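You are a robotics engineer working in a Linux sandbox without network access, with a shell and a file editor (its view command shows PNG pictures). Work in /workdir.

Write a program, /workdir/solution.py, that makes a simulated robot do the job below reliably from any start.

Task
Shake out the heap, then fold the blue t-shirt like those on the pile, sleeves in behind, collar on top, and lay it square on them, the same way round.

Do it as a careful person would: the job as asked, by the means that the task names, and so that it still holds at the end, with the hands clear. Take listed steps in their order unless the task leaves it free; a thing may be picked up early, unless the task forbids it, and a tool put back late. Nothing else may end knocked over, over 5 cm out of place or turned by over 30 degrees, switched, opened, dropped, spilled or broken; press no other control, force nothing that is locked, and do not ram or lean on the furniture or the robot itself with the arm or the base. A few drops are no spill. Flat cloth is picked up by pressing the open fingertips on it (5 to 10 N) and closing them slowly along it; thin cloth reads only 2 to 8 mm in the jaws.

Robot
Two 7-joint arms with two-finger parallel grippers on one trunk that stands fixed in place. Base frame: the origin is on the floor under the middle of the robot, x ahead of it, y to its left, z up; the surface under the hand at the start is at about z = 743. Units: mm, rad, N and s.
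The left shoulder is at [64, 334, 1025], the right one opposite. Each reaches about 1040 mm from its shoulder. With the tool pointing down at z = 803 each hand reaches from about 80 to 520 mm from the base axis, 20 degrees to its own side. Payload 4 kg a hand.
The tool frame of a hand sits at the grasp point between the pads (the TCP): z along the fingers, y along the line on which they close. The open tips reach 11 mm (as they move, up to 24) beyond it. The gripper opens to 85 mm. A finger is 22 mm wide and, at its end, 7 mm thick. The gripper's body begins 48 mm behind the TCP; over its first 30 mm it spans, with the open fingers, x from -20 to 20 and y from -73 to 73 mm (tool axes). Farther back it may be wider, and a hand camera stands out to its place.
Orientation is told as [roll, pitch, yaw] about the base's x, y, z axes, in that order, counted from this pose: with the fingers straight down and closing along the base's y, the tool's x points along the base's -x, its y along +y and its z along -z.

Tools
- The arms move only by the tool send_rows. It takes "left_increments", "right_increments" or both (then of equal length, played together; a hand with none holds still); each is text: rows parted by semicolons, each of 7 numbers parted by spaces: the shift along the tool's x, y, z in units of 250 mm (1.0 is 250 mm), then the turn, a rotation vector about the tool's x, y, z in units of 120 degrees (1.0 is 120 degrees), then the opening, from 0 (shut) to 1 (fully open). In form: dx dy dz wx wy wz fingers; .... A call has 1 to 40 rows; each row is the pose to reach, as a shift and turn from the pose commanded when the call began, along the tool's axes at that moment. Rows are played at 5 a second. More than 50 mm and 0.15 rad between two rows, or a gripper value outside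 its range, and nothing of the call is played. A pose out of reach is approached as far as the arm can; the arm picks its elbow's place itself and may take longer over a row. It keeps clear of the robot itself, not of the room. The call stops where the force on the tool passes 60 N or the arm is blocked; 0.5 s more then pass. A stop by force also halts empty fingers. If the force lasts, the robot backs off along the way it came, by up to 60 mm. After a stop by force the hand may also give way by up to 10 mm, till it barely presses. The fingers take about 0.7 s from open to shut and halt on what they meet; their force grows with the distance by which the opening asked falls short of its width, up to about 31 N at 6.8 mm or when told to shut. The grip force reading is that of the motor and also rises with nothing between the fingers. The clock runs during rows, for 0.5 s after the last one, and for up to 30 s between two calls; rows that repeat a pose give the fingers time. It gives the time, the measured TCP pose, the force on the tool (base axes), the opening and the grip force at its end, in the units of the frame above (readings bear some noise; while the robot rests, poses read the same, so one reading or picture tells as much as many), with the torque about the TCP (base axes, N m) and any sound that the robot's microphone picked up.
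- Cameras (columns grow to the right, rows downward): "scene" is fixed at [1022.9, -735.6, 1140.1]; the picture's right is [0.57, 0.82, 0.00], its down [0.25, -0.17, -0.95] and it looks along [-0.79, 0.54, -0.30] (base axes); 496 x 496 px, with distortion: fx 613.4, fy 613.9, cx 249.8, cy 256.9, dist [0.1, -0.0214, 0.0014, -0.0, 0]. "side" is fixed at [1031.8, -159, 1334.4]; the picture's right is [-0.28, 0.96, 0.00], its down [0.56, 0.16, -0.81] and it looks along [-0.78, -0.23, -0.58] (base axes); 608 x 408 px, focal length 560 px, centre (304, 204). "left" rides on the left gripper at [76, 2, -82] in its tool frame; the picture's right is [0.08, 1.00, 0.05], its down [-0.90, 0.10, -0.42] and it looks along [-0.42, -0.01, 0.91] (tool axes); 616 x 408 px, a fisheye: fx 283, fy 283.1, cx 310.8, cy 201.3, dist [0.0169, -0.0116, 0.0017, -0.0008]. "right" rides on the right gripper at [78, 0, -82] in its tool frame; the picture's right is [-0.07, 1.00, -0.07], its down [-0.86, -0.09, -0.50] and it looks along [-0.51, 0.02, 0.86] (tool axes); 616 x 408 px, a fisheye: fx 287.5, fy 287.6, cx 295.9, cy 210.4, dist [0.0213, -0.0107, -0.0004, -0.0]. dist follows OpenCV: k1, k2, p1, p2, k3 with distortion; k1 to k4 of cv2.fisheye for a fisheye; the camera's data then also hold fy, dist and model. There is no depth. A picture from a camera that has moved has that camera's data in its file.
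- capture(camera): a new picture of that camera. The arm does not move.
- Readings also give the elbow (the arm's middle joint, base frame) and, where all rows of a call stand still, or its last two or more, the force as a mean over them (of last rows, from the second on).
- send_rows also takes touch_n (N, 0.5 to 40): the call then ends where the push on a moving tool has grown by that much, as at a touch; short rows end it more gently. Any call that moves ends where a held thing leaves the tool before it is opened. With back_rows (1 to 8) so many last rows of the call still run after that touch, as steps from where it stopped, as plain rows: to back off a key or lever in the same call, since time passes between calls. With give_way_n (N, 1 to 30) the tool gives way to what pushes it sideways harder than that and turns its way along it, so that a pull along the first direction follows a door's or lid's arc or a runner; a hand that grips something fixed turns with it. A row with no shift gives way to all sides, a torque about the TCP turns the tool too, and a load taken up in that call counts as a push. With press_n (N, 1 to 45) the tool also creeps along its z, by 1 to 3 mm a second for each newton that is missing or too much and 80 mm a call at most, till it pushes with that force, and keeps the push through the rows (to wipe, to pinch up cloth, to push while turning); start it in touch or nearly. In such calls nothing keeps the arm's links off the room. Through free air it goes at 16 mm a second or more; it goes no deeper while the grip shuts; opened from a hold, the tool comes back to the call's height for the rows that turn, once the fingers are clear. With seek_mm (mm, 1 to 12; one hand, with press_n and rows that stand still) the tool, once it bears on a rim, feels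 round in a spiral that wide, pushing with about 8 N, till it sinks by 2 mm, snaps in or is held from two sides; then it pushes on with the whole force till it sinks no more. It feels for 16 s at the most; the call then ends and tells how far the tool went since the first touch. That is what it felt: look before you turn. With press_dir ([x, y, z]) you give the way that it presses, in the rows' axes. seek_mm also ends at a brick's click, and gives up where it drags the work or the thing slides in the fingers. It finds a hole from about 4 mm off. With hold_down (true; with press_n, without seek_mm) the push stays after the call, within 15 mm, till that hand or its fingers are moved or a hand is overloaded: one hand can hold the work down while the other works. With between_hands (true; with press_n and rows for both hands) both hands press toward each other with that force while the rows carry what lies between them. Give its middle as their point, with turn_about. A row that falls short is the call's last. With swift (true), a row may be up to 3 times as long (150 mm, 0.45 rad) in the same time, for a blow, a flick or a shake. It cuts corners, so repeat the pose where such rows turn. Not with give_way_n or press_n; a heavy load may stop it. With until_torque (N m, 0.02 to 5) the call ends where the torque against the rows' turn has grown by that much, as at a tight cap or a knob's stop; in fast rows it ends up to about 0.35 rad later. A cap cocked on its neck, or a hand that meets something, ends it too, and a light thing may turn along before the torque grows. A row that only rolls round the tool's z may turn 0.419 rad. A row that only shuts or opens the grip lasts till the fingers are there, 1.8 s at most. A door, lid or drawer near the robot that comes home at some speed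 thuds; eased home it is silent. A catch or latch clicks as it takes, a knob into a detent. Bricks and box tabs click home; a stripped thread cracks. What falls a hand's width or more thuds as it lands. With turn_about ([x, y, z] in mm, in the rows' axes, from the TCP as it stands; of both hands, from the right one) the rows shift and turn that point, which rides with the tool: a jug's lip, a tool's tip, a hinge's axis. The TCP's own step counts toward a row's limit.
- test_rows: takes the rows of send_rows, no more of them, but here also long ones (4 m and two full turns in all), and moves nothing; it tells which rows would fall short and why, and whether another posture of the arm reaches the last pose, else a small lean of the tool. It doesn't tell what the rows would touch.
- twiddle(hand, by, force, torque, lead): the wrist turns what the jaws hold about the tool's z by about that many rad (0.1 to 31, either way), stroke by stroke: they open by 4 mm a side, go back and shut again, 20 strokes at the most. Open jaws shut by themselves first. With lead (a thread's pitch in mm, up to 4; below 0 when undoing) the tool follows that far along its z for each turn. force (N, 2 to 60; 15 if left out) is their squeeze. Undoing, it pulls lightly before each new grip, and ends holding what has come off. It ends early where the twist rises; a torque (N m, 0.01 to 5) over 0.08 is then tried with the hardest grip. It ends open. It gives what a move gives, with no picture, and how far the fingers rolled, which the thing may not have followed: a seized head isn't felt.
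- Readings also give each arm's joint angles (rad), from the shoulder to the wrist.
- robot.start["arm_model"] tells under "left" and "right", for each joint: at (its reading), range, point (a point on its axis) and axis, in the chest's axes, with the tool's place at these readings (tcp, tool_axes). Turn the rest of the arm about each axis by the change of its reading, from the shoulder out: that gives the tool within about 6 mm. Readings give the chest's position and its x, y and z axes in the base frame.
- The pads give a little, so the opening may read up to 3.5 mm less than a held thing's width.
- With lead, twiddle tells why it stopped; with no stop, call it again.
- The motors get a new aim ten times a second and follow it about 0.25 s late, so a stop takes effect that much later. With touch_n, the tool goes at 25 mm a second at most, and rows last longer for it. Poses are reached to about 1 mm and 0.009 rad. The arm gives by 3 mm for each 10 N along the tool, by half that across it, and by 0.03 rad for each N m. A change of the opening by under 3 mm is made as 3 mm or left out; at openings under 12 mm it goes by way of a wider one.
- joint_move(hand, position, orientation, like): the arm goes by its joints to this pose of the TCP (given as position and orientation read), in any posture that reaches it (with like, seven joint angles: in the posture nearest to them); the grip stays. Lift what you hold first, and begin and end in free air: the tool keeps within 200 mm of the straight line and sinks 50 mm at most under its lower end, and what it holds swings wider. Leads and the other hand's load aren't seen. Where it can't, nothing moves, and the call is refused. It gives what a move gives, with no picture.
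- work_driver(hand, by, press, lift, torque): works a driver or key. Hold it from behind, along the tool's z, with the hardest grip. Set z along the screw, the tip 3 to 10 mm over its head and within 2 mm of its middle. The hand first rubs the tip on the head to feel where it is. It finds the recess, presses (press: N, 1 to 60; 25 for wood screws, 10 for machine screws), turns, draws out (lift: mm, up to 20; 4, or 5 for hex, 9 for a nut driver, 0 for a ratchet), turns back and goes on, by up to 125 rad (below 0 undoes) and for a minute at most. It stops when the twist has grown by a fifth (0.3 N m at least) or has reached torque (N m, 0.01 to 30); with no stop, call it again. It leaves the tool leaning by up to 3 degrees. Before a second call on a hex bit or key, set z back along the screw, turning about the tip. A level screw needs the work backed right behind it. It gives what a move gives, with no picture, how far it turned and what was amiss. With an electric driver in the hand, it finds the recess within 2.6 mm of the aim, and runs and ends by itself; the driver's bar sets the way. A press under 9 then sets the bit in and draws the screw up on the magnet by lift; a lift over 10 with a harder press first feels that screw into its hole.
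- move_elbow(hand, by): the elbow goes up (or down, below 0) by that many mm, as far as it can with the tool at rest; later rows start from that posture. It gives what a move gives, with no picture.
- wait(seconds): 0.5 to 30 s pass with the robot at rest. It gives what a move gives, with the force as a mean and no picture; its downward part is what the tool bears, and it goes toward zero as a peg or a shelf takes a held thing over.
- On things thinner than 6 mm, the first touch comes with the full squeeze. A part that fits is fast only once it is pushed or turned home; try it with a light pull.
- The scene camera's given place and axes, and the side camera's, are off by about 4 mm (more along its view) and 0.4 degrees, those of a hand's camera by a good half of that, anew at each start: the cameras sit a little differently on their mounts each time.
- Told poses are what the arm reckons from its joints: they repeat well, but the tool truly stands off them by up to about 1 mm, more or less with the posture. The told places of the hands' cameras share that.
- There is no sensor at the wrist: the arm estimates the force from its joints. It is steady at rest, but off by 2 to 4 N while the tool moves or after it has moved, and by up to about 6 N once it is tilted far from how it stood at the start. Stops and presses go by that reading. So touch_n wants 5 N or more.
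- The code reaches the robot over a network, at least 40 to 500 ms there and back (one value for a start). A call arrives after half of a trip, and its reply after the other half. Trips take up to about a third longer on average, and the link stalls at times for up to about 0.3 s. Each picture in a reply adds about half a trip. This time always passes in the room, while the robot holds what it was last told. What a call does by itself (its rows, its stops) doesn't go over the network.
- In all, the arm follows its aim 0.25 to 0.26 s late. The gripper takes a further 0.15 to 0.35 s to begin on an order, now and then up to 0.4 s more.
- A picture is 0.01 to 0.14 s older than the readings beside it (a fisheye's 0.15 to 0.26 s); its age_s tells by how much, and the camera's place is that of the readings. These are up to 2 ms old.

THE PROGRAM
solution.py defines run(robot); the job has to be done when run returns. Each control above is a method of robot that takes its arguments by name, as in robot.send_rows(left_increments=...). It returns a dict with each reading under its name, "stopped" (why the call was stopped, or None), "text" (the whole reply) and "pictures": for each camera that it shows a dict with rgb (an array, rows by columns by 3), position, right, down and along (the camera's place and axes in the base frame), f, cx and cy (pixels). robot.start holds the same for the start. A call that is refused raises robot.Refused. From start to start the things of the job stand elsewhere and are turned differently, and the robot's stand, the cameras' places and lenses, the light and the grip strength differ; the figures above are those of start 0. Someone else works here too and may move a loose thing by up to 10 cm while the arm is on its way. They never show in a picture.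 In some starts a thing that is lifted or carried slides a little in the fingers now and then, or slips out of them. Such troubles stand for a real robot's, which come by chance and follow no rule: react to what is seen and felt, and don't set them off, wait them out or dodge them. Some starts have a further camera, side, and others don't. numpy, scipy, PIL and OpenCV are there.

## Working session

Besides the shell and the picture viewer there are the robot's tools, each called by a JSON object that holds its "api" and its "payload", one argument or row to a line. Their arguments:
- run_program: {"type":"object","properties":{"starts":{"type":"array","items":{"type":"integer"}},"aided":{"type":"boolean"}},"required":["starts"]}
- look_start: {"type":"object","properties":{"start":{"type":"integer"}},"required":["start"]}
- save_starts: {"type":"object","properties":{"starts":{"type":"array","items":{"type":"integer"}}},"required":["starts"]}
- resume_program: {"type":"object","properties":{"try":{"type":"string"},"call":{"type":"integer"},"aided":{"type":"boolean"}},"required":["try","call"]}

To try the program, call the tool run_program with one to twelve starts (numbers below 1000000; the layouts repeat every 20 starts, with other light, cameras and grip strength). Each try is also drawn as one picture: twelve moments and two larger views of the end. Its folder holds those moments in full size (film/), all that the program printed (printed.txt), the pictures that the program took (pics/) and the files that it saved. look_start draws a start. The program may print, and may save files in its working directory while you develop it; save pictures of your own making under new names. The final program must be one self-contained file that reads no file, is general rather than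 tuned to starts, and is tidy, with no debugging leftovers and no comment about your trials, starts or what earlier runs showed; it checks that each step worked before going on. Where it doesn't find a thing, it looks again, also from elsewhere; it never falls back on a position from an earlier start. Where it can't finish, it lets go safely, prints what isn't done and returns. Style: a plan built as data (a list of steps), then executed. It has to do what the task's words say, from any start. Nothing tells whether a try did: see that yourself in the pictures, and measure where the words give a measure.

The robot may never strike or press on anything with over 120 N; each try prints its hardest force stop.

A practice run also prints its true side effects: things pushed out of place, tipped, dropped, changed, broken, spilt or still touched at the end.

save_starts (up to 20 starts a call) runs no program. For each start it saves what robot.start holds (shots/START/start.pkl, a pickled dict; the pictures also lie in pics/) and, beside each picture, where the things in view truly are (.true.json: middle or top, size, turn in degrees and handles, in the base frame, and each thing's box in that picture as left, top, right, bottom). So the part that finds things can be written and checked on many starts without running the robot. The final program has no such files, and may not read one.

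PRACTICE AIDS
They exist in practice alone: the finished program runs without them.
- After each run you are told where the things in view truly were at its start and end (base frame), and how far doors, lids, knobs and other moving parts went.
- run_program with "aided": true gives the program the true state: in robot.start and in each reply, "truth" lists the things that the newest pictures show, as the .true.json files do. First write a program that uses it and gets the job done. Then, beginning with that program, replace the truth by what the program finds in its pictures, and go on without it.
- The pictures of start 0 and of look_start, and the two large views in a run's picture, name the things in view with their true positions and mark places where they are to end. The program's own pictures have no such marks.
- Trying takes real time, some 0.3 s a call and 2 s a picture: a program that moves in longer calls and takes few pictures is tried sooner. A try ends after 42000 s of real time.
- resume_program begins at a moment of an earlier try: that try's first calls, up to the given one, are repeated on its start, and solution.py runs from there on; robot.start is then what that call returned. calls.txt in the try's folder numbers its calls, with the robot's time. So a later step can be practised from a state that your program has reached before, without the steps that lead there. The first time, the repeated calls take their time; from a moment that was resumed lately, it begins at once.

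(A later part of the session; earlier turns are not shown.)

```bash
cd /workdir && sed -n 520,1100p dev/main.py
```

```text
        tree = cKDTree(self.outline)
        model = resample(PATTERN, 10)
        lifted = np.column_stack([model, np.ones(len(model))])
        trust = np.where(abs(model[:, 0]) > 156, 0.2, 1.0)
        fits = []
        for direction in np.arange(0, 2 * np.pi, 0.4):
            up = heading(direction)
            matrix = np.vstack([-across(up), up, self.centre - 225 * up])
            for i in range(40):
                miss, nearest = tree.query(lifted @ matrix)
                target, weight = self.outline[nearest], trust / (1 + (miss / max(8, 40 - 2 * i)) ** 2)
                if i < 20:
                    middle, aim = (np.average(p, axis=0, weights=weight) for p in (model, target))
                    m = (model - middle).T @ ((target - aim) * weight[:, None])
                    right = unit([m[0, 0] + m[1, 1], m[0, 1] - m[1, 0]])
                    matrix = np.vstack([right, across(right), aim - middle @ np.vstack([right, across(right)])])
                else:
                    root = np.sqrt(weight)[:, None]
                    matrix = np.linalg.lstsq(lifted * root, target * root, rcond=None)[0]
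            misfit = np.average(np.minimum(miss, 30), weights=trust) + 20 * abs(np.linalg.svd(matrix[:2])[1] - 1).sum()
            if self.face_up:
                misfit += distance(self.motif, np.array([*MOTIF, 1]) @ matrix) / 15
            else:
                matrix[0] *= -1
            fits.append((misfit, matrix))
        misfit, matrix = min(fits, key=lambda entry: entry[0])
        return Fit(misfit, matrix, self.find_collar(matrix))


# ---------------------------------------------------------------- the job

class Job:
    def __init__(self, robot):
        self.arms = Arms(robot)
        self.table, self.expected = NOMINAL_TABLE, SEARCH_SPOTS[1]
        self.table_edge = self.pile = self.shirt = self.body = self.collar = None
        self.count = 0  # DEV

    def snap(self, *cameras):  # DEV
        for c in cameras:  # DEV
            if c in self.arms.robot.start['pictures']: self.arms.robot.capture(camera=c)  # DEV
    def keep(self, name, pictures):  # DEV
        self.count += 1  # DEV
        cams = [dict(p.camera, tool=(p.tool.p, p.tool.axes), gap=p.tool.gap, truth=p.truth) for p in pictures]  # DEV
        pickle.dump((cams, self.table), open(f'{name}{self.count:02d}.pkl', 'wb'))  # DEV
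        for t in pictures[-1].truth or []:  # DEV
            if t['name'] == 'blue t-shirt': note(' truth', name, self.count, [[int(v) for v in c] for c in t['own_corners'] + [t['neck']]], t['lies_open'], t['top_z'])  # DEV

    # Looking.

    def look(self, spot):
        """Takes a picture from above a spot, with the left hand out of the way."""
        arms = self.arms
        home = arms.shoulder['right'][:2]
        bearing = arms.bearing('right', np.array(spot))
        spot = home + heading(bearing) * np.clip(distance(spot, home) - 40, 340, 800)
        aside = arms.shoulder['left'][:2] + (400, -40)
        arms.move({'left': arms.reach('left', at(aside, self.table + 300), gap=OPEN),
                   'right': arms.reach('right', at(spot, self.table + 330), lean=heading(bearing) * 0.35, gap=OPEN)}, rest=1)
        for hand in HANDS:
            arms.untwist(hand)
        return Picture(arms)

    def view_pile(self, spot, z):
        """Measures the folded shirt on top near a spot; the shift of its motif between two views gives its height."""
        pictures = [self.look(spot), self.look(spot - np.array([0, 160]))]
        views = [find_folded(picture, z) for picture in pictures]
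        self.last_views = pictures  # DEV
        if not all(views):
            return None
        a, b = ((motif - picture.eye[:2]) / (z - picture.eye[2]) for (_, motif), picture in zip(views, pictures))
        top = z + (views[1][1] - views[0][1]) @ (a - b) / ((a - b) @ (a - b))
        view = find_folded(pictures[0], top)
        if view: note('pile', view[0].origin, np.degrees(view[0].direction), view[0].width, view[0].length, top, np.array(view[0].local(view[1])))  # DEV
        return view and Pile(view[0], top, view[1])

    def check_pile(self):
        """Follows the pile if it has been moved, and tells whether its top is bare."""
        old = self.pile
        seen = self.view_pile(old.box.origin, old.top)
        if seen and distance(seen.box.origin, old.box.origin) > 30:
            seen = self.view_pile(seen.box.origin, old.top)
        bare = bool(seen) and max(abs(seen.top - old.top), abs(seen.box.width - old.box.width),
                                  abs(seen.box.length - old.box.length)) < 10
        if bare:
            self.pile = seen
        return bare

    def survey(self, height=6.0):
        """Looks at the shirt until all of its outline has been seen from well above."""
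        spots = [self.expected, *SEARCH_SPOTS]
        allowed = self.table_edge.local(MAP)[1] > -30
        off_board = (self.pile.box.beyond(MAP) > BOARD_RIM + 14) & (self.table_edge.local(MAP)[1] > 10)
        views, shirt = [], None
        pictures = []  # DEV
        while spots and len(views) < 9:
            picture = self.look(spots.pop(0))
            views.append(picture.flatten(self.table + height, self.pile))
            pictures.append(picture)  # DEV
            colour, steep = mosaic(views)
            motif = ndimage.binary_dilation(is_motif(colour) & off_board, iterations=2)
            found = patches(ndimage.binary_fill_holes(is_blue(colour) | motif) & allowed, 3000)
            if found:
                shirt = Shirt(found[0], colour)
                outline = shirt.outline[self.pile.box.beyond(shirt.outline) > BOARD_RIM]
                quality = ndimage.minimum_filter(steep, 7)[to_cell(outline)]
                spots = []
                if len(outline) and quality.min() < 0.88:
                    worst = outline[np.argmin(quality)]
                    spots = [worst + unit(shirt.centre - worst) * 70]
        self.keep('map', pictures)  # DEV
        if not shirt:
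            raise Setback('the shirt is not on the table')
        self.shirt, self.expected = shirt, shirt.centre
        return shirt

    def feel(self, spot, highest, lowest):
        """The height of what lies under a spot."""
        def station(z):
            return {'right': self.arms.reach('right', at(spot, z))}
        self.arms.move(station(highest + 60), station(highest), rest=2)
        if not self.arms.move(station(lowest), step=4, touch_n=6):
            raise Setback('no surface was felt')
        height = self.arms.pose['right'].tips[2] - 0.3
        self.arms.move(station(height + 100))
        return height

    # Taking hold and laying down.

    def clear_of_pile(self, pose):
        ring = np.arange(12) * np.pi / 6
        x, y, z = pose.axes.T
        hull = np.vstack([pose.p - back * z + np.outer(np.cos(ring) * deep, x) + np.outer(np.sin(ring) * (wide + share * pose.gap), y)
                          for back, deep, wide, share in HAND_SECTIONS])
        away = self.pile.box.beyond(hull[:, :2])
        return not np.any((away < 20) & (hull[:, 2] < self.pile.top + 9) | (away < BOARD_RIM + 2) & (hull[:, 2] < self.table + 12))

    def grasp_pose(self, hand, spot, closing, gap, slack=1.57, swing=0.0, splay=0.0):
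        """Both fingertips on the table, closing within slack of a direction, with room to swing the wrist later."""
        bearing = self.arms.bearing(hand, spot)
        middle = bearing - np.clip(swing / 2, -0.6, 0.6)
        options = []
        for off in np.linspace(-slack, slack, 17):
            for turn in {centre + wrap(angle(closing) + np.pi / 2 + off - centre, np.pi) for centre in (bearing, middle)}:
                for tilt in np.arange(splay, 1.1, 0.04):
                    pose = Pose(np.zeros(3), heading(turn) * tilt, turn, gap)
                    pose = pose.shifted(at(spot, self.table - PRESS) - pose.tips)
                    if self.arms.reaches(hand, pose):
                        if self.clear_of_pile(pose):
                            sideways = tilt * np.sin(turn - bearing)
                            wound = max(0, abs(turn + swing - bearing) - 2.0)
                            options.append((off ** 2 + tilt ** 2 + 6 * sideways ** 2 + 2 * wound ** 2, pose))
                        break
        if not options:
            raise Setback('the cloth cannot be reached')
        return min(options, key=lambda option: option[0])[1]

    def pair_poses(self, left, right):
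        """Poses of both hands for two grips."""
        facing = facing_of(left[0], right[0])
        if abs(facing - 0.2) > 1.92 or distance(left[0], right[0]) < 160:
            raise Setback('the hands would be in each other\'s way')
        poses = {hand: self.grasp_pose(hand, *grip, swing=FACING - facing) for hand, grip in zip(HANDS, (left, right))}
        if not self.arms.can_move(raised(poses, 70), poses):
            raise Setback('the arms would be in each other\'s way')
        note('pair', left[0], right[0], np.degrees(facing), *[f'({np.linalg.norm(q.lean):.2f} {q.turn:.2f})' for q in poses.values()])  # DEV
        return poses

    def room_for(self, outline, length):
        """A frame, at the left hand's grip, in which an outline lies on free table and in that hand's reach."""
        axes = Frame((0, 0), FACING)
        grid = np.meshgrid(np.arange(NEAREST_X, 600, 5), self.pile.box.origin[1] - np.arange(100, 600, 5))
        spots = np.stack(grid, -1).reshape(-1, 2)
        cloth = spots[:, None] + np.vstack([outline, outline + (0, 80)]) @ np.array([axes.left, axes.ahead])
        room = np.minimum(self.pile.box.beyond(cloth) - BOARD_RIM, self.table_edge.local(cloth)[1] - 8).min(1)
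        reach = np.maximum(*(distance(spots + axes.ahead * s, self.arms.shoulder['left'][:2]) for s in (0, length)))
        best = np.argmin((reach / 900) ** 12 + 0.5 * np.exp(-room / 20))
        note('room', spots[best], reach[best], room[best])  # DEV
        return Frame(spots[best], FACING)

    def shake(self, poses):
        self.arms.move(poses)
        self.arms.play({hand: [pose.shifted(UP * -depth) for depth in (65, 0, 65, 0, 30)]
                        for hand, pose in poses.items()}, swift=True)

    def trail(self):
        """Lifts and shakes what the right hand holds, and draws it out on the table, its lowest end to the left."""
        arms = self.arms
        track = self.room_for(resample(np.array([(60, -90), (60, 90), (-420, 90), (-420, -90)]), 20), 0)

        def station(u, height, tilt):
            spot = track.place(u, 0)
            return {'right': arms.reach('right', at(spot, self.table + height), lean=heading(arms.bearing('right', spot)) * tilt)}
        held = arms.pose['right']
        arms.move({'right': arms.reach('right', at(held.tips, max(held.tips[2], self.table + 200)), held.turn)})
        self.shake(station(-60, 620, 0.9))
        arms.move(station(0, 480, 0.7), station(-440, 30, 0.1))
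        arms.let_go('right')
        self.expected = track.place(-250, 0)

    def lay_out(self, poses, hold):
        """Lifts the shirt with both hands, pulls it taut, shakes it and lays it down toward the robot."""
        arms = self.arms
        outline = hanging_outline(hold or BY_HEM)
        track = self.room_for(outline, outline[:, 1].max() - 25)
        arms.pinch(poses)
        pair = Pair(arms)

        def station(v, height, gap=0.0):
            return pair.at(track.place(-pair.width / 2, v), self.table + height, FACING, gap=gap)
        left = arms.pose['left'].tips[:2]
        uncrossed = Frame(left + track.ahead * max(0, LIFTING_X - left[0]), min(pair.facing, 0.9))
        arms.move(pair.at(uncrossed.place(-pair.width / 2, 0), self.table + 170, uncrossed.direction), station(240, 460))
        if hold == BY_SHOULDERS:
            pair.width = max(pair.width, 2 * SHOULDER[0]) + 7
        else:
            pair.width = min(pair.width + 160, 520)
            arms.move({'right': station(240, 460)['right']}, step=8, touch_n=5)
            pair.width = distance(*(arms.pose[hand].tips for hand in HANDS)) - 13
            self.shake(station(240, 460))
        far = max(v for v in range(0, 511, 10) if v <= 240 or track.place(-pair.width, v)[0] < 990 and all(
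            distance(track.place(u, v), arms.shoulder[hand][:2]) < 975 for hand, u in zip(HANDS, (0, -pair.width))))
        note('width', pair.width, far)  # DEV
        arms.move(station(far, 435), station(200, 178), station(45, 24), station(0, 10))
        arms.release(station(0, 10, 36), station(-8, 40, 36), station(-8, 85, 36))
        self.expected = track.place(-pair.width / 2, 200)
        return track.origin, track.place(-pair.width, 0)

    def take_corner(self):
        """Pinches, with the right hand, the corner of the shirt that stands out farthest."""
        shirt = self.shirt
        for corner in sorted(shirt.corners(), key=lambda c: -distance(c, shirt.centre)):
            if self.table_edge.local(corner)[1] > 15:
                try:
                    pose = self.grasp_pose('right', *shirt.corner_grip(corner))
                except Setback:
                    continue
                return self.arms.pinch({'right': pose})
        inner = shirt.points[np.argmin(distance(shirt.points, shirt.centre))]
        return self.arms.pinch({'right': self.grasp_pose('right', inner, (0, 1), 60.0)})

    def take_off_pile(self):
        spot = self.pile.box.origin
        height = self.feel(spot, self.pile.top + 70, self.table - 5)
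        self.arms.pinch({'right': self.arms.reach('right', at(spot, height), gap=50.0)})

    def put_down(self):
        """Lays down whatever is still held and lifts the hands clear."""
        arms = self.arms
        arms.gripping = ()
        held = [hand for hand in HANDS if arms.holds(hand)]
        for hand in HANDS:
            if hand not in held[-1:]:
                arms.let_go(hand)
                aside = arms.shoulder[hand][:2] + ((400, -40) if hand == 'left' else (350, -450))
                arms.move({hand: arms.reach(hand, at(aside, self.table + 300), gap=OPEN)})
        if 'right' in held:
            arms.gripping = ('right',)
            self.trail()
        elif held:
            track = self.room_for(hanging_outline(HOLDS[1]), 380)
            arms.move(*({'left': arms.reach('left', at(track.place(-20, v), self.table + height))} for v, height in ((330, 480), (60, 30))))
            arms.let_go('left')

    # Choosing how to spread the shirt.

    def lies_ready(self, fit, tries):
        """Whether the shirt is flat on its front, the collar near and both sleeves out."""
        shirt = self.shirt
        up = unit(fit.matrix[1])
        body = Frame(np.array([0, 200, 1]) @ fit.matrix, angle(up))
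        aside, ahead = body.local(fit.collar.origin)
        self.body = Frame(body.place(aside / 2, ahead - NECK[1]), body.direction)
        hem, waist, sleeve = np.minimum(*(shirt.half_widths(self.body, side, (30, 200, SLEEVE_GRIP)) for side in (1, -1)))
        note('fit', self.count, fit.misfit, shirt.openness, shirt.face_up, np.degrees(angle(-up)), aside, hem, waist, sleeve)  # DEV
        return (fit.misfit < 4.7 + 0.3 * tries and abs(aside) < 7 + 2 * tries and shirt.openness > 0.9 and not shirt.face_up
                and abs(wrap(angle(-up) - FACING)) < 0.25 and min(hem, waist) > 135 and sleeve > 182)

    def candidate_grips(self, fit, history):
        """Pairs of grips, the most promising first, each with its hold if the pattern is recognised."""
        shirt = self.shirt
        holds = [hold for hold, _ in history]
        for hold in HOLDS:
            if fit.misfit < hold.misfit and shirt.openness > 0.63 and holds[-2:] != [hold, hold]:
                try:
                    yield [shirt.pattern_grip(fit, point) for point in hold[:2]], hold
                except Setback:
                    continue
        if holds.count(None) > 4:
            return
        corners = [c for c in shirt.corners() if self.table_edge.local(c)[1] > 10]
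        pairs = list(permutations(corners, 2))
        if not history:
            pairs = sorted((p for p in pairs if distance(*p) > 280), key=lambda p: -distance(*p))
        else:
            last = history[-1][1]
            hem_wide = [200 < distance(*places) < 310 for _, places in history]
            if hem_wide[-1] and not any(hem_wide[-2:-1]):
                pairs.sort(key=lambda p: distance(p, last).sum())
            else:
                pairs = [p for p in pairs if distance(p, last).max() > 90]
                if holds.count(None) == 3:
                    pairs.sort(key=lambda p: -(p[0] + p[1]) @ heading(FACING))
                else:
                    pairs.sort(key=lambda p: distance(p[0], last[0]))
                    pairs.sort(key=lambda p: 2 * distance(p, last[0]).min() + abs(distance(*p) - 290)
                               + 100 * abs(wrap(angle(p[1] - p[0]) - FACING, np.pi)))
        for pair in pairs[:10]:
            yield [shirt.corner_grip(corner) for corner in pair], None

    # Folding.

    def fold_over(self, grip, start, end, outward, height):
        """Pinches the cloth with the right hand, draws it flat to start and lays it over to end."""
        arms = self.arms
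        arms.pinch({'right': self.grasp_pose('right', *grip, slack=0.5)})
        held = arms.pose['right']
        radius = distance(start, end) / 2
        swing = -1.7 * wrap(held.turn + np.pi / 2 - angle(outward), np.pi)
        way = []
        for t in np.linspace(0, 1, max(5, int(radius / 16)) + 1):
            spot = start + (end - start) * (1 - np.cos(np.pi * t)) / 2
            z = self.table + 0.5 * radius * np.sin(np.pi * t) + 12 + t * (height - 12)
            way.append({'right': arms.reach('right', at(spot, z), held.turn + swing * t, held.lean + outward * 0.5 * t)})
        arms.move(*way)
        opened = arms.pose['right']._replace(gap=40.0)
        arms.release({'right': opened}, {'right': opened.shifted(at(outward * -20, 70))})
        self.survey()

    def narrow_pair(self, spots, closing, gap):
        """Poses for both hands close together, the left one leaning away from the right."""
        spots = sorted(spots, key=lambda spot: -spot[1])
        return {hand: self.grasp_pose(hand, spot, closing, gap, slack=0.2, splay=splay)
                for hand, spot, splay in zip(HANDS, spots, (SPLAY, 0.0))}

    def stroke(self, start, length):
        """Smooths the top layer of the stacked shirt toward its collar with the shut fingers of both hands."""
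        box = self.pile.box

        def station(v, height):
            return {hand: self.arms.reach(hand, at(box.place(u, v), self.pile.top + height), box.direction - np.pi / 2, box.left * lean)
                    for hand, u, lean in zip(HANDS, (72, -72), (-SPLAY, 0.0))}
        self.arms.move(station(start - 10, 140), station(start - 10, 50))
        self.arms.move(station(start, 13), station(start + length, 10), step=15)
        self.arms.move(station(start + length + 15, 40), station(start + length + 15, 130))

    # The steps of the plan.

    def look_around(self):
        pictures = []
        for spot in SEARCH_SPOTS:
            pictures.append(self.look(spot))
            view = len(pictures) > 2 and find_folded(pictures[-1], self.table + 40)
            rough = view and self.view_pile(view[0].origin, self.table + 40)
            self.pile = rough and self.view_pile(rough.box.origin, rough.top)
            if self.pile:
                break
        else:
            raise Setback('no pile of folded shirts was found')
        self.keep('all', pictures + self.last_views)  # DEV
        colour, steep = mosaic([picture.flatten(self.table) for picture in pictures])
        cloth = is_blue(colour) & WORK_AREA
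        self.table_edge = find_table_edge(colour, steep) or Frame((MAP_X[cloth].min() - 40, 0), 0.0)
        bare = (ndimage.distance_transform_edt(~cloth & (steep > 0.7)) * CELL > 100) & (self.table_edge.local(MAP)[1] > 80)
        if not bare.any():
            raise Setback('there is no free place on the table')
        spots = MAP[bare]
        self.table = self.feel(spots[np.argmin(distance(spots, SEARCH_SPOTS[1]))], NOMINAL_TABLE + 30, NOMINAL_TABLE - 40)
        note('table', self.table, self.table_edge.origin, self.table_edge.direction)  # DEV

    def shake_out(self):
        bare = self.check_pile()
        try:
            self.survey(height=12)
            self.take_corner()
        except Setback:
            if bare or self.arms.gripping:
                raise
            self.take_off_pile()
        self.trail()

    def spread(self):
        history = []
        for _ in range(14):
            self.check_pile()
            fit = self.survey().fit()
            if self.lies_ready(fit, [hold for hold, _ in history].count(BY_SHOULDERS)):
                return
            if _ >= 9: break  # DEV
            for grips, hold in self.candidate_grips(fit, history):
                try:
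                    poses = self.pair_poses(*grips)
                except Setback:
                    continue
                note('HOLD', hold and HOLDS.index(hold), len(history))  # DEV
                history.append((hold, self.lay_out(poses, hold)))
                break
            else:
                note('HOLD trail')  # DEV
                self.take_corner()
                self.trail()
                history = []
        raise Setback('the shirt does not come to lie flat')

    def fold_side(self, side, height):
        body, half = self.body, self.pile.box.width / 2 + 3
        outward = body.left * side
        spot = self.shirt.edge_point(body.place(side * 200, SLEEVE_GRIP), outward) - outward * 23
        out = side * body.local(spot)[0]
        # A sleeve that lies short has some slack, which the fold takes up.
        taut = out + 0.2 * (CUFF[0] - 27 - out)
        self.fold_over((spot, unit(outward - body.ahead * 0.25), 30.0), body.place(side * (taut - 8), SLEEVE_GRIP + 6),
                       body.place(side * (2 * half + 16 - taut), SLEEVE_GRIP + 10), outward, height)
        stations = np.arange(30, 391, 40)
        note('side', side, out, self.shirt.half_widths(body, side, stations))  # DEV
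        for _ in range(2):
            u, v = body.local(self.shirt.points)
            corner = np.argmax(np.where(v < 170, side * u - 0.3 * v, -np.inf))
            over = side * u[corner] - half
            if over < 8:
                break
            spot = self.shirt.edge_point(body.place(u[corner], v[corner] + 20), outward)
            self.fold_over((spot - outward * 4, outward, 34.0), spot - outward * 18,
                           body.place(side * max(half - over - 14, 42), 20), outward, 16)
            note('hem', over, self.shirt.half_widths(body, side, stations))  # DEV
        over = self.shirt.half_widths(body, side, stations) - half
        if over.max() > 16 or over[stations > 200].min() < -20:
            raise Setback('a side is not folded straight')

    def fold_hem(self):
        arms, body, shirt = self.arms, self.body, self.shirt
        left, right = (shirt.half_widths(body, side, (50, 230, 300, 375)) for side in (1, -1))
        middle = (left - right) / 2
        apart = np.clip((left[0] + right[0]) / 2 - 16, 64, 72)
        spots = [shirt.edge_point(body.place(middle[0] + side * apart, 10), -body.ahead) + body.ahead * 23 for side in (1, -1)]
        self.collar = np.mean([shirt.edge_point(body.place(middle[1:].mean() + u, 405), body.ahead) for u in (-25, 25)], axis=0)
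        arms.pinch(self.narrow_pair(spots, body.ahead, 32.0))
        pair = Pair(arms, SPLAY)
        start, end, facing = pair.centre + body.ahead * 16, self.collar - body.ahead * 70, angle(-body.ahead)
        arms.move(*(pair.at(start + (end - start) * (1 - np.cos(np.pi * t)) / 2 + (pair.centre - start) * (1 - t) ** 3,
                            self.table + 0.4 * distance(start, end) * np.sin(np.pi * t) + 35 * t,
                            pair.facing + wrap(facing - pair.facing) * t) for t in np.linspace(0.1, 1, 10)))
        arms.release(pair.at(end, self.table + 35, facing, gap=40), pair.at(end + body.ahead * 10, self.table + 100, facing, gap=40))
        self.expected = body.place(0, 320)
        packet = Box(self.survey(height=14).outline, body.direction)
        note('packet', np.array(body.local(packet.origin)), np.degrees(wrap(packet.direction - body.direction)), packet.width, packet.length, np.array(body.local(self.collar)))  # DEV
        if abs(packet.width - self.pile.box.width) > 25 or abs(packet.length - self.pile.box.length) > 28:
            raise Setback('the folded shirt is not the size of the others')

    def stack(self):
        arms, body = self.arms, self.body
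        self.check_pile()
        box, top = self.pile.box, self.pile.top
        u, v = body.local(self.shirt.points)
        grip = body.local(self.collar)[1] - 29
        hang = grip - 27 - np.percentile(v, 1)
        poses = self.narrow_pair([body.place(u.mean() + side * 70, grip) for side in (1, -1)], body.ahead, 54.0)
        arms.pinch({hand: arms.reach(hand, q.tips, q.turn, q.lean - body.ahead * 0.08, q.gap) for hand, q in poses.items()},
                   toward=-body.ahead)
        pair = Pair(arms, SPLAY)
        fold = -(v.max() - np.percentile(v, 1)) / 2 - 20
        note('stack', hang, fold)  # DEV

        def station(ahead, height, pitch=0.0, gap=0.0):
            return pair.at(box.place(0, fold + ahead), top + height, box.direction, pitch, gap)
        arms.move(pair.at(pair.centre - body.ahead * 50, self.table + 90, pair.facing),
                  pair.at(pair.centre - body.ahead * 130, self.table + hang + 100, pair.facing),
                  station(10, hang + 45), step=30, rest=5)
        self.snap('scene')  # DEV
        arms.move(station(14, hang - 3), station(hang, 35, -0.3), step=20)
        arms.release(station(hang, 31, -0.3, 30), station(hang + 60, 37, -0.3, 30), station(hang + 60, 130, -0.3, 30), step=25)

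    def square(self):
        box = self.pile.box
        wanted = box.local(self.pile.motif)[1] + 2
        for strokes_left in (3, 2, 1, 0):
            seen = self.view_pile(box.origin, self.pile.top + 40)
            self.keep('top', self.last_views); self.snap('side', 'scene')  # DEV
            if not seen or seen.top < self.pile.top + 12:
                raise Setback('the shirt does not lie on the pile')
            u, v = box.local(seen.motif)
            note('motif', u, v, wanted, np.array(box.local(seen.box.origin)), np.degrees(wrap(seen.box.direction - box.direction, np.pi / 2)))  # DEV
            if wanted - v < 9 or not strokes_left:
                break
            self.stroke(v + 65, min(wanted - v, 45) + 5)
        note('overhang', box.beyond(seen.box.points).max())  # DEV
        if max(abs(u), abs(v - wanted)) > 20 or box.beyond(seen.box.points).max() > 16:
            raise Setback('the shirt does not lie square on the pile')


def hanging_outline(hold):
    """The outline that a shirt laid out from a hold will have, counted from the left hand's grip."""
    outline, inset = resample(PATTERN, 15), 0
    if hold.left[1] != SHOULDER[1]:
        outline[:, 0], inset = np.clip(outline[:, 0], -185, 185), 15
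    u, v = Frame(hold.left, facing_of(np.array(hold.left), hold.right)).local(outline)
    return np.column_stack([u + inset, v * np.sign(v.mean()) - 22])


# What is to be done, by which action with which arguments, and to which step a setback leads back.
Step = namedtuple('Step', 'what action arguments back_to')
PLAN = [
    Step('find the pile and the table', Job.look_around, (), 0),
    Step('shake out the heap', Job.shake_out, (), 1),
    Step('spread the shirt on its front', Job.spread, (), 2),
    Step('fold in the first sleeve', Job.fold_side, (-1, 17), 2),
    Step('fold in the second sleeve', Job.fold_side, (1, 25), 2),
    Step('fold the hem up to the collar', Job.fold_hem, (), 2),
    Step('turn the shirt over onto the pile', Job.stack, (), 1),
    Step('smooth it and see that it lies square', Job.square, (), 1),
]
MOST_SETBACKS = 8
MOST_SETBACKS = 3  # DEV


def run(robot):
    job = Job(robot)
    index = setbacks = 0
    while index < len(PLAN):
        step = PLAN[index]
        note('STEP', step.what)  # DEV
        try:
            step.action(job, *step.arguments)
            index += 1
        except (Setback, robot.Refused) as trouble:
            print(f'Could not {step.what}: {trouble}.')
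            note('SETBACK', trouble); job.snap('scene', 'side')  # DEV
            if 'straight' in str(trouble) or 'size' in str(trouble): index += 1; continue  # DEV
            if index > 2 or 'lie flat' in str(trouble): setbacks = 99  # DEV
            for _ in range(3):
                try:
                    job.put_down()
                    break
                except (Setback, robot.Refused) as more:
                    print(f'While letting go: {more}.')
            setbacks += 1
            if setbacks >= MOST_SETBACKS:
                print('Not done: ' + '; '.join(rest.what for rest in PLAN[index:]) + '.')
                return
            index = step.back_to
    print('The shirt lies folded on the pile.')
```

```bash
cd /workdir && for s in 60 62 63 66 75 74 64; do echo "=== $s"; grep -n -B6 -A6 '^SETBACK' runs/019_start$s/log.txt | tail -22 | cut -c1-520; done
```

```text
=== 60
162- truth map 11 [[732, -245, 753], [765, -345, 764], [458, -468, 774], [512, -485, 766], [408, -531, 750]] 0.54 786.00
163-hem 64.06 [90.  92.9 94.  94.5 93.  96.6 97.8 98.4 98.4 96.8]
164-STEP fold the hem up to the collar
165-  303 R2355 l[708, -247, 777] e1 F-0.3 w32.4 J0.4,0.9,0.3 r[777, -374, 777] e1 F-0.5 w32.4 J1.1,1.6,-0.7 
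166-  306 R2397 l[708, -247, 742] e6 F4.4 w4.3 J0.4,0.9,0.3 r[777, -374, 742] e7 F7.7 w6.2 J1.2,1.6,-0.7 
167-  310 R2468 l[430, -436, 778] e235 F0.6 w4.3 J0.4,1.1,0.1 r[508, -557, 778] e209 F-0.3 w5.5 J0.5,1.3,-0.5 clock: 309.8 left_position: [600.0, -306.1, 903.2] left_orientation: [0.119, 0.464, 2.359] left_force: [-0.4, -0.3, 0.6] left_torque: [0.03, -0.05, 0.02] left_gripper_width: 4.3 left_grasp_force: 6.3 left_joint angles: [0.925, 1.141, 0.431, 0.525, -0.56, 1.066, 0.143] left_elbow: [295.0, 27.0, 1196.
168:SETBACK a move was cut short
169-  312 R2506 l[605, -316, 977] e1 F-0.7 w44.9 J0.4,1.1,0.1 
170-  316 R2578 l[465, 293, 1043] e1 F-0.7 w85.0 J0.8,1.4,0.2 
171-room [ 465.  -362.6] 802.56 27.55
172-  317 R2596 r[657, -454, 943] e1 F-1.1 w5.5 J0.5,1.5,-0.6 
173-  320 R2636 r[494, -415, 1363] e2 F-2.2 w4.7 J0.3,1.2,-0.1 
174-  322 R2661 r[494, -415, 1333] e1 F-2.6 w3.5 J0.2,1.1,-0.2 
=== 62
40-  77 R457 l[502, -426, 767] e1 F0.7 w49.2 J0.6,0.8,-0.0 r[683, -715, 767] e2 F-0.6 w49.2 J0.5,1.4,0.0 
41-  79 R490 l[502, -426, 732] e2 F0.5 w4.0 J0.5,0.8,-0.0 r[683, -715, 732] e3 F3.0 w3.2 J0.5,1.4,0.1 
42-  83 R539 l[581, -255, 1193] e1 F-1.2 w3.6 J0.6,1.3,0.3 r[744, -554, 1193] e2 F-0.5 w3.2 J0.6,1.5,-0.2 
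43-  90 R629 r[821, -695, 1193] e6 F-0.1 w3.2 J0.5,1.1,-0.1 stopped in row 20 (right hand): the force on the tool changed by as much as was asked; the
44:SETBACK the shirt is not in the fingers
45-  92 R654 l[581, -255, 1293] e3 F0.3 w44.8 J0.6,1.2,0.2 
46-  96 R692 l[464, 293, 1033] e3 F0.8 w85.2 J0.9,1.3,0.3 
47-room [ 470.  -310.3] 760.61 43.17
48-  98 R701 r[818, -689, 1193] e1 F0.0 w3.2 J0.5,1.1,-0.1 
49-  101 R737 r[499, -363, 1353] e5 F-0.3 w3.2 J0.2,1.1,-0.0 
50-  103 R758 r[499, -363, 1323] e4 F-0.4 w3.2 J0.2,1.1,-0.1 
--
181- truth map 12 [[748, -261, 744], [782, -325, 749], [462, -431, 776], [489, -416, 744], [402, -502, 737]] 0.54 781.00
182-hem 46.25 [86.4 87.8 89.3 89.6 89.9 90.7 93.4 95.2 96.4 95.1]
183-STEP fold the hem up to the collar
184-  387 R2702 l[710, -236, 767] e1 F-0.5 w31.6 J0.3,0.9,0.4 r[787, -358, 767] e1 F-0.3 w32.0 J1.0,1.5,-0.8 
185-  390 R2754 l[710, -236, 732] e6 F4.7 w4.4 J0.3,0.8,0.4 r[787, -358, 732] e6 F7.2 w6.0 J1.1,1.4,-0.8 
186-  394 R2850 l[425, -400, 768] e210 F0.0 w3.6 J0.3,0.9,0.2 r[493, -527, 768] e197 F-0.7 w4.0 J1.1,1.4,-0.3 clock: 393.8 left_position: [576.9, -298.7, 898.8] left_orientation: [0.068, 0.471, 2.257] left_force: [-0.7, 0.2, 0.0] left_torque: [-0.36, -0.29, -0.01] left_gripper_width: 3.6 left_grasp_force: 6.7 left_joint angles: [0.948, 1.056, 0.321, 0.719, -0.45, 0.946, 0.234] left_elbow: [278.8, 34.9, 1230
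187:SETBACK a move was cut short
188-  396 R2903 l[582, -308, 972] e80 F-2.4 w45.2 J0.3,1.0,0.2 clock: 396.2 left_position: [576.9, -299.4, 918.3] left_orientation: [0.07, 0.482, 2.256] left_force: [-0.2, -1.5, -2.4] left_torque: [-0.13, -0.09, 0.04] left_gripper_width: 45.2 left_grasp_force: 0.0 left_joint angles: [0.946, 1.037, 0.321, 0.702, -0.445, 0.97, 0.225] left_elbow: [277.1, 38.9, 123
189-  397 R2916 l[582, -308, 992] e100 F-2.4 w45.2 J0.3,1.0,0.2 clock: 397.4 left_position: [576.8, -299.4, 918.0] left_orientation: [0.07, 0.48, 2.257] left_force: [-0.2, -1.5, -2.4] left_torque: [-0.12, -0.1, 0.05] left_gripper_width: 45.2 left_grasp_force: 0.0 left_joint angles: [0.946, 1.037, 0.323, 0.702, -0.445, 0.97, 0.225] left_elbow: [277.1, 38.9, 1237.
190-  399 R2930 l[582, -308, 992] e100 F-2.4 w45.2 J0.3,1.0,0.2 clock: 398.6 left_position: [576.8, -299.4, 918.1] left_orientation: [0.07, 0.48, 2.257] left_force: [-0.2, -1.5, -2.4] left_torque: [-0.13, -0.11, 0.06] left_gripper_width: 45.2 left_grasp_force: 0.2 left_joint angles: [0.946, 1.037, 0.321, 0.702, -0.445, 0.97, 0.225] left_elbow: [277.1, 38.9, 1237
=== 63
188-  342 R2610 l[464, 294, 1047] e1 F-0.7 w85.1 J0.8,1.4,0.2 r[552, -203, 1077] e1 F-0.3 w85.1 J0.8,1.1,0.2 
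189-pile [589.8 -33.9] 37.73 175.53 212.59 785.76 [  2.3 -19.8]
190-  348 R2632 l[388, -432, 781] e1 F1.0 w53.2 J0.4,0.8,0.1 r[452, -556, 781] e1 F0.6 w53.7 J0.9,0.9,0.3 
191-  351 R2750 l[412, -419, 746] e10 F8.1 w4.0 J0.4,0.7,0.1 r[476, -544, 746] e10 F20.6 w6.4 J0.8,0.8,0.2 
192-stack 158.40 -127.24
193-  358 R3010 l[454, -50, 989] e321 F-1.1 w4.0 J-1.4,1.3,-0.1 r[540, -161, 989] e330 F-0.6 w5.3 J1.0,1.5,-0.4 clock: 358.2 left_position: [509.8, -355.8, 1002.7] left_orientation: [-0.028, 0.523, 1.997] left_force: [1.0, -1.3, -1.1] left_torque: [0.25, -0.06, -0.12] left_gripper_width: 4.0 left_grasp_force: 36.9 left_joint angles: [0.752, 1.196, -1.426, 0.506, 1.354, 1.311, -0.134] left_elbow: [351.2, 71.9,
194:SETBACK a move was cut short
195-  360 R3047 l[515, -366, 1077] e100 F1.3 w44.9 J-1.4,1.3,-0.1 clock: 359.9 left_position: [510.3, -356.5, 1001.9] left_orientation: [-0.028, 0.525, 1.995] left_force: [-0.2, -0.2, 1.3] left_torque: [0.25, -0.09, -0.08] left_gripper_width: 44.9 left_grasp_force: 0.1 left_joint angles: [0.756, 1.197, -1.422, 0.503, 1.354, 1.309, -0.131] left_elbow: [351.0, 70.9,
196-  361 R3067 l[515, -366, 1077] e100 F1.3 w44.9 J-1.4,1.3,-0.1 clock: 360.9 left_position: [510.3, -356.5, 1001.9] left_orientation: [-0.028, 0.525, 1.995] left_force: [-0.2, -0.1, 1.3] left_torque: [0.24, -0.09, -0.08] left_gripper_width: 44.9 left_grasp_force: 0.0 left_joint angles: [0.756, 1.197, -1.422, 0.503, 1.354, 1.309, -0.131] left_elbow: [351.0, 70.9,
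197-  362 R3086 l[515, -366, 1077] e100 F1.3 w44.9 J-1.4,1.3,-0.1 clock: 361.9 left_position: [510.3, -356.4, 1001.9] left_orientation: [-0.03, 0.525, 1.995] left_force: [-0.2, -0.1, 1.3] left_torque: [0.24, -0.09, -0.09] left_gripper_width: 44.9 left_grasp_force: 0.1 left_joint angles: [0.756, 1.197, -1.422, 0.503, 1.354, 1.309, -0.131] left_elbow: [351.0, 70.9, 
=== 66
184-packet [  1.9 307.4] 0.19 201.29 231.65 [ -0.6 419.4]
185-STEP turn the shirt over onto the pile
186-  398 R3169 l[463, 294, 1037] e1 F0.0 w83.3 J0.8,1.3,0.2 r[520, -83, 1067] e0 F2.5 w85.1 J-2.0,1.1,0.5 
187-  401 R3171 l[463, 294, 1037] e1 F1.3 w83.3 J0.8,1.3,0.2 r[516, -232, 1067] e1 F4.4 w85.1 J-1.9,1.1,0.4 
188-pile [555.4 -63.5] -13.03 178.18 214.90 777.49 [  1.2 -20.3]
189-  409 R3177 l[365, -509, 771] e181 F-0.8 w57.3 J-0.8,0.8,-0.8 r[438, -628, 771] e119 F5.0 w57.3 J-2.0,1.1,0.6 clock: 408.9 left_position: [380.5, -337.5, 873.1] left_orientation: [0.038, 0.47, 2.198] left_force: [-0.6, 2.5, -0.8] left_torque: [-0.48, 0.0, -0.01] left_gripper_width: 57.3 left_grasp_force: 0.1 left_joint angles: [0.803, 1.014, -0.791, 1.159, 1.012, 0.841, -0.778] left_elbow: [311.9, 80.0, 125
190:SETBACK a move was cut short
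191-  412 R3180 l[490, -345, 949] e3 F2.5 w45.3 J-0.9,1.1,-0.4 
192-  416 R3183 l[463, 294, 1037] e2 F1.5 w85.1 J-1.1,1.4,-0.4 
193-  418 R3184 r[455, -546, 954] e0 F1.4 w45.3 J-1.9,1.3,0.5 
194-  420 R3185 r[405, -781, 1037] e200 F1.7 w58.4 J-1.5,1.7,0.7 clock: 419.5 left_position: [464.5, 293.9, 1049.0] left_orientation: [0.002, 0.001, 3.04] left_force: [0.4, 1.5, 2.2] left_torque: [-0.27, 0.04, 0.02] left_gripper_width: 85.1 left_grasp_force: 0.0 left_joint angles: [-0.639, 0.421, -1.066, 1.546, 0.37, 1.393, -0.354] left_elbow: [188.1, 435.9, 1411
195-  421 R3186 l[490, 294, 1137] e2 F-0.1 w45.3 J-1.0,1.8,-0.3 
196-  422 R3187 l[463, 294, 1037] e1 F-0.3 w85.1 J-1.1,1.4,-0.4 
=== 75
166-  335 R2385 l[746, -189, 736] e7 F5.9 w3.9 J0.2,0.8,0.4 r[822, -311, 736] e6 F3.4 w3.9 J0.9,1.3,-0.8 
167-  340 R2488 l[466, -368, 772] e2 F0.3 w3.9 J0.2,0.6,0.0 r[539, -492, 772] e2 F-1.8 w3.9 J0.9,1.0,0.1 
168-  341 R2511 l[457, -373, 837] e1 F-0.4 w40.0 J0.3,0.8,-0.0 r[530, -497, 837] e1 F-2.9 w40.0 J1.0,1.1,0.1 
169-  345 R2526 l[464, 294, 1037] e1 F1.3 w85.1 J0.6,1.3,0.2 r[482, -407, 1067] e1 F-3.4 w85.1 J1.1,1.0,0.1 
170- truth map 12 [[422, -417, 753], [488, -510, 760], [499, -403, 766], [514, -378, 748], [457, -465, 741]] 0.28 785.00
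171-packet [  0.3 300.1] -0.17 201.06 216.88 [  4.  415.2]
172:SETBACK the folded shirt is not the size of the others
173-STEP turn the shirt over onto the pile
174-  349 R2530 l[464, 294, 1037] e1 F-0.6 w85.1 J0.6,1.3,0.2 r[454, -18, 1067] e3 F-1.6 w85.1 J0.7,1.0,0.2 
175-  351 R2532 l[464, 294, 1037] e1 F0.0 w85.1 J0.6,1.3,0.2 r[449, -169, 1067] e2 F-3.0 w85.1 J0.8,1.0,0.0 
176-pile [484.4   8. ] 16.11 176.75 212.91 780.80 [  1.4 -19.8]
177-  356 R2539 l[429, -386, 771] e1 F0.5 w54.5 J0.3,0.6,0.0 r[500, -507, 771] e2 F-3.0 w54.5 J0.9,0.9,0.2 
178-  360 R2609 l[452, -373, 736] e6 F6.0 w5.3 J0.2,0.6,0.1 r[523, -493, 736] e9 F14.1 w8.5 J0.9,0.9,0.2 
179-stack 160.33 -125.24
180-  366 R2875 l[354, 43, 986] e411 F-0.6 w4.8 J-1.2,1.2,-0.2 r[393, -91, 986] e415 F-3.2 w7.1 J1.1,1.5,-0.4 clock: 366.1 left_position: [534.2, -311.4, 962.9] left_orientation: [-0.01, 0.477, 2.082] left_force: [0.1, 1.4, -0.6] left_torque: [-0.1, -0.07, -0.22] left_gripper_width: 4.8 left_grasp_force: 28.5 left_joint angles: [0.637, 1.161, -1.216, 0.682, 1.161, 1.218, -0.23] left_elbow: [373.9, 110.0, 11
181:SETBACK a move was cut short
182-  368 R2933 l[540, -321, 1037] e97 F0.5 w44.9 J-1.2,1.2,-0.2 clock: 367.9 left_position: [535.0, -312.9, 964.0] left_orientation: [-0.012, 0.477, 2.082] left_force: [0.7, 0.8, 0.5] left_torque: [0.05, 0.14, -0.21] left_gripper_width: 44.9 left_grasp_force: 0.0 left_joint angles: [0.642, 1.161, -1.215, 0.67, 1.159, 1.222, -0.225] left_elbow: [373.0, 108.1, 119
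183-  369 R2956 l[540, -321, 1039] e101 F0.6 w44.9 J-1.2,1.2,-0.2 clock: 369.0 left_position: [534.9, -312.9, 963.6] left_orientation: [-0.012, 0.477, 2.082] left_force: [0.8, 0.8, 0.6] left_torque: [0.04, 0.15, -0.21] left_gripper_width: 44.9 left_grasp_force: 0.0 left_joint angles: [0.642, 1.162, -1.215, 0.67, 1.159, 1.222, -0.225] left_elbow: [373.0, 108.1, 119
184-  370 R2972 l[540, -321, 1039] e100 F0.7 w44.9 J-1.2,1.2,-0.2 clock: 370.1 left_position: [534.9, -312.9, 963.7] left_orientation: [-0.012, 0.477, 2.082] left_force: [0.7, 0.8, 0.7] left_torque: [0.05, 0.13, -0.2] left_gripper_width: 44.9 left_grasp_force: 0.0 left_joint angles: [0.642, 1.161, -1.215, 0.67, 1.159, 1.222, -0.225] left_elbow: [373.0, 108.1, 1198
=== 74
256-packet [  7.6 304.9] 0.51 211.06 219.82 [  7.5 406.2]
257:SETBACK the folded shirt is not the size of the others
258-STEP turn the shirt over onto the pile
259-  499 R3490 l[464, 294, 1044] e0 F0.6 w82.8 J0.9,1.4,0.3 r[567, -111, 1074] e1 F-0.7 w85.2 J0.4,1.1,0.2 
260-  501 R3492 l[464, 294, 1044] e1 F1.0 w82.8 J0.9,1.4,0.3 r[564, -260, 1074] e0 F0.3 w85.2 J0.6,1.1,0.2 
261-pile [603.5 -94.2] 33.19 179.78 217.66 776.72 [  2.3 -20.3]
262-  507 R3502 l[417, -495, 778] e1 F-0.2 w54.0 J0.6,0.8,0.0 r[487, -616, 778] e1 F-1.8 w54.4 J0.7,0.9,0.2 
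263-  510 R3555 l[440, -482, 743] e10 F6.4 w6.8 J0.5,0.7,0.1 r[510, -603, 743] e8 F14.5 w6.4 J0.7,0.9,0.2 
--
270-  528 R3777 l[464, 294, 1044] e1 F0.9 w85.2 J0.7,1.4,0.2 r[564, -260, 1074] e2 F-0.6 w85.2 J0.7,1.1,0.2 
271-pile [600. -95.] 123.18 194.41 202.43 833.29 [49.8 -6. ]
272- truth top 17 [[627, 34, 821], [690, -113, 801], [555, -114, 812], [577, -139, 820], [636, -69, 800]] 0.27 848.00
273-motif -4.77 -53.15 -18.34 [ 1.2 -3.3] -0.01
274-  532 R3784 l[566, -33, 827] e1 F-0.2 w0.0 J0.1,0.4,1.1 r[644, -153, 827] e1 F1.5 w0.0 J0.8,1.3,-0.9 
275-  534 R3819 l[607, -6, 787] e16 F17.4 w0.0 J0.0,0.4,1.2 r[686, -126, 787] e14 F21.7 w0.0 J0.8,1.3,-1.0 clock: 533.9 left_position: [596.7, -3.8, 826.0] left_orientation: [0.008, 0.494, 2.148] left_force: [-9.2, -7.5, 17.4] left_torque: [0.07, -0.15, 0.12] left_gripper_width: 0.0 left_grasp_force: 33.6 left_joint angles: [0.45, 0.764, 0.042, 1.628, -0.759, 0.435, 1.215] left_elbow: [324.9, 208.0, 1327
276:SETBACK a move was cut short
277-  536 R3870 l[603, -13, 900] e15 F-1.7 w45.2 J0.2,0.6,1.0 clock: 536.1 left_position: [600.9, 1.3, 910.8] left_orientation: [-0.002, 0.482, 2.152] left_force: [-1.5, -1.7, -1.7] left_torque: [0.14, -0.31, 0.14] left_gripper_width: 45.2 left_grasp_force: 0.1 left_joint angles: [0.532, 0.634, 0.178, 1.548, -0.627, 0.644, 1.026] left_elbow: [278.0, 207.9, 136
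278-  538 R3909 l[606, -7, 987] e1 F0.1 w45.2 J0.3,0.9,0.9 
279-  542 R3966 l[464, 294, 1044] e2 F0.7 w85.2 J0.6,1.4,0.2 
280-  543 R3992 r[686, -129, 900] e16 F-0.6 w45.6 J0.8,1.5,-1.0 clock: 543.1 left_position: [466.2, 293.4, 1055.8] left_orientation: [0.003, -0.003, 3.038] left_force: [-2.1, -2.6, -0.2] left_torque: [0.44, -0.12, 0.04] left_gripper_width: 85.2 left_grasp_force: 0.1 left_joint angles: [0.555, 0.265, 0.623, 1.56, -0.159, 1.372, 0.187] left_elbow: [160.2, 274.9, 1
281-  545 R3994 l[490, 294, 1144] e2 F0.5 w45.2 J0.7,1.8,0.2 
282-  547 R3995 l[464, 294, 1044] e2 F0.9 w85.2 J0.6,1.4,0.2 
=== 64
144-  282 R2140 l[464, 293, 1031] e2 F1.4 w85.2 J0.8,1.3,0.3 r[615, -353, 1061] e2 F-0.6 w84.8 J-0.1,1.0,-0.0 
145- truth map 10 [[722, -331, 758], [785, -484, 745], [455, -539, 767], [444, -478, 748], [373, -570, 737]] 0.54 769.00
146-side 1 197.28 [140.2 131.8 123.1 115.2 109.2 104.7  99.8  97.5  94.9  94.1]
147-  285 R2143 r[770, -507, 764] e1 F-0.2 w33.6 J-0.1,1.4,0.8 
148-  288 R2176 r[770, -507, 729] e5 F5.4 w1.2 J-0.1,1.3,0.8 
149-  291 R2220 r[744, -416, 747] e0 F1.2 w0.8 J0.3,0.6,0.2 
150:SETBACK the shirt is not in the fingers
151-  292 R2242 l[490, 293, 1131] e2 F-0.4 w45.2 J0.9,1.7,0.3 
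152-  294 R2257 l[464, 293, 1031] e2 F0.0 w85.2 J0.9,1.3,0.3 
153-  295 R2278 r[744, -416, 847] e1 F-0.5 w45.2 J0.2,0.8,0.3 
154-  298 R2281 r[408, -785, 1031] e1 F0.1 w85.2 J0.3,1.6,0.1 
```

```bash
cd /workdir && ls runs/019_start60 | head -50; tail -12 runs/019_start62/calls.txt | cut -c1-400; ls runs/019_start62/film; cat runs/019_start62/printed.txt | head
```

```text
all01.pkl
calls.txt
film
film.png
log.txt
map02.pkl
map03.pkl
map04.pkl
map05.pkl
map06.pkl
map07.pkl
map08.pkl
map09.pkl
map10.pkl
map11.pkl
pics
printed.txt
solution.py
174 378.8 s send_rows
175 379.1 s capture
176 382.5 s send_rows
177 382.8 s capture
178 387.4 s send_rows
179 390.2 s send_rows
180 393.8 s send_rows
181 394.0 s capture
182 394.4 s capture
183 396.2 s send_rows
184 397.4 s send_rows
185 398.6 s send_rows
00_0s.png
01_25s.png
02_46s.png
03_70s.png
04_90s.png
05_116s.png
06_141s.png
07_179s.png
08_227s.png
09_286s.png
10_337s.png
11_399s.png
Could not spread the shirt on its front: the shirt is not in the fingers.
Could not fold the hem up to the collar: a move was cut short.
While letting go: a move was cut short.
While letting go: a move was cut short.
While letting go: a move was cut short.
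Not done: fold the hem up to the collar; turn the shirt over onto the pile; smooth it and see that it lies square.
```

```bash
cd /workdir && grep -h 'cannot' runs/01[5-9]*/log.txt | cut -c1-330 | sort | uniq -c | sort -rn | head -20; grep -h -A3 'fold the hem up' runs/017*/log.txt | cut -c1-220
```

```text
      4 cannot left hand would fall short: row 1, 2 (row 1: joint 7 at its end (1 is at the shoulder); short by 56.0 mm and 0.105 rad; another posture of the arm reaches the last pose)
      3 cannot left hand would fall short: row 1 (row 1: the arm would meet the other arm; short by 10.0 mm and 0.017 rad; another posture of the arm reaches the last pose)
      2 cannot left hand would fall short: row 1, 2 (row 1: the arm would meet the other arm; short by 43.0 mm and 0.052 rad; another posture of the arm reaches the last pose)
      2 cannot left hand would fall short: row 1, 2 (row 1: joint 7 at its end (1 is at the shoulder); short by 56.0 mm and 0.122 rad; another posture of the arm reaches the last pose)
      2 cannot left hand would fall short: row 1 (row 1: the arm would meet the other arm; short by 19.0 mm and 0.017 rad; another posture of the arm reaches the last pose)
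      1 no pair [ 824.5 -457.1] [ 631.3 -622.2] the cloth cannot be reached
      1 no pair [ 824.5 -457.1] [ 619.2 -637.6] the cloth cannot be reached
      1 no pair [ 809.6 -431.6] [ 620.6 -594.4] the cloth cannot be reached
      1 no pair [ 807.9 -564.4] [ 633.6 -733.3] the cloth cannot be reached
      1 no pair [ 756.6 -624.1] [ 573.8 -782.4] the cloth cannot be reached
      1 no pair [ 735.2 -695.3] [ 496.3 -782.5] the cloth cannot be reached
      1 no pair [ 665. -532.] [ 666. -838.] the cloth cannot be reached
      1 no pair [ 616.6 -578.9] [ 582.2 -907.1] the cloth cannot be reached
      1 no pair [ 616.6 -578.9] [ 385.9 -637.8] the cloth cannot be reached
      1 no pair [ 607.6 -523.3] [ 732.4 -786.5] the cloth cannot be reached
      1 no pair [ 607.6 -523.3] [ 697.6 -764.5] the cloth cannot be reached
      1 no pair [ 582.7 -567.7] [ 732.4 -786.5] the cloth cannot be reached
      1 no pair [ 575.9 -830.2] [ 782.5 -704. ] the cloth cannot be reached
      1 no pair [ 551.4 -551.7] [ 666. -838.] the cloth cannot be reached
      1 no pair [ 508.9 -603.3] [ 632.2 -889.5] the cloth cannot be reached
STEP fold the hem up to the collar
  396 R2991 l[672, -333, 769] e1 F-0.8 w31.6 J0.2 r[733, -446, 769] e1 F-1.7 w31.9 J-0.6 
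  399 R3025 l[672, -333, 734] e4 F3.5 w3.6 J0.2 r[733, -446, 734] e6 F7.3 w6.7 J-0.6 
  404 R3079 l[384, -496, 770] e2 F0.6 w3.1 J-0.4 r[451, -606, 770] e1 F0.0 w3.6 J0.3 
--
STEP fold the hem up to the collar
  340 R3122 l[689, -341, 766] e3 F-0.7 w31.7 J0.5 r[731, -463, 766] e1 F0.1 w32.0 J-0.7 
  342 R3149 l[689, -341, 731] e2 F3.4 w0.0 J0.5 r[731, -463, 731] e7 F8.4 w2.4 J-0.7 
SETBACK the shirt is not in the fingers
--
STEP fold the hem up to the collar
  284 R2267 l[671, -274, 777] e0 F-0.4 w31.7 J0.3 r[748, -397, 777] e1 F0.0 w31.7 J-0.8 
  287 R2315 l[671, -274, 742] e6 F4.1 w5.6 J0.3 r[748, -397, 742] e7 F5.9 w4.8 J-0.8 
  292 R2412 l[397, -429, 778] e1 F-0.7 w2.4 J0.0 r[468, -555, 778] e1 F0.1 w4.5 J-0.3 
--
STEP fold the hem up to the collar
  293 R2406 l[690, -363, 773] e1 F0.8 w31.6 J0.4 r[753, -494, 773] e1 F1.2 w31.6 J-0.6 
  296 R2444 l[690, -363, 738] e6 F6.0 w2.4 J0.4 r[753, -494, 738] e6 F7.4 w6.0 J-0.6 
  300 R2518 l[404, -540, 774] e1 F-0.4 w2.4 J-0.3 r[480, -663, 774] e1 F1.2 w4.0 J0.2 
--
STEP fold the hem up to the collar
  361 R2867 l[730, -261, 774] e2 F-0.5 w31.6 J0.3 r[814, -380, 774] e2 F0.2 w31.6 J-0.9 
  364 R2901 l[730, -261, 739] e5 F3.7 w4.0 J0.3 r[814, -380, 739] e5 F4.8 w3.2 J-0.9 
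  368 R2958 l[435, -406, 775] e2 F0.0 w4.0 J0.1 r[501, -536, 775] e1 F0.4 w2.8 J-0.5 
```

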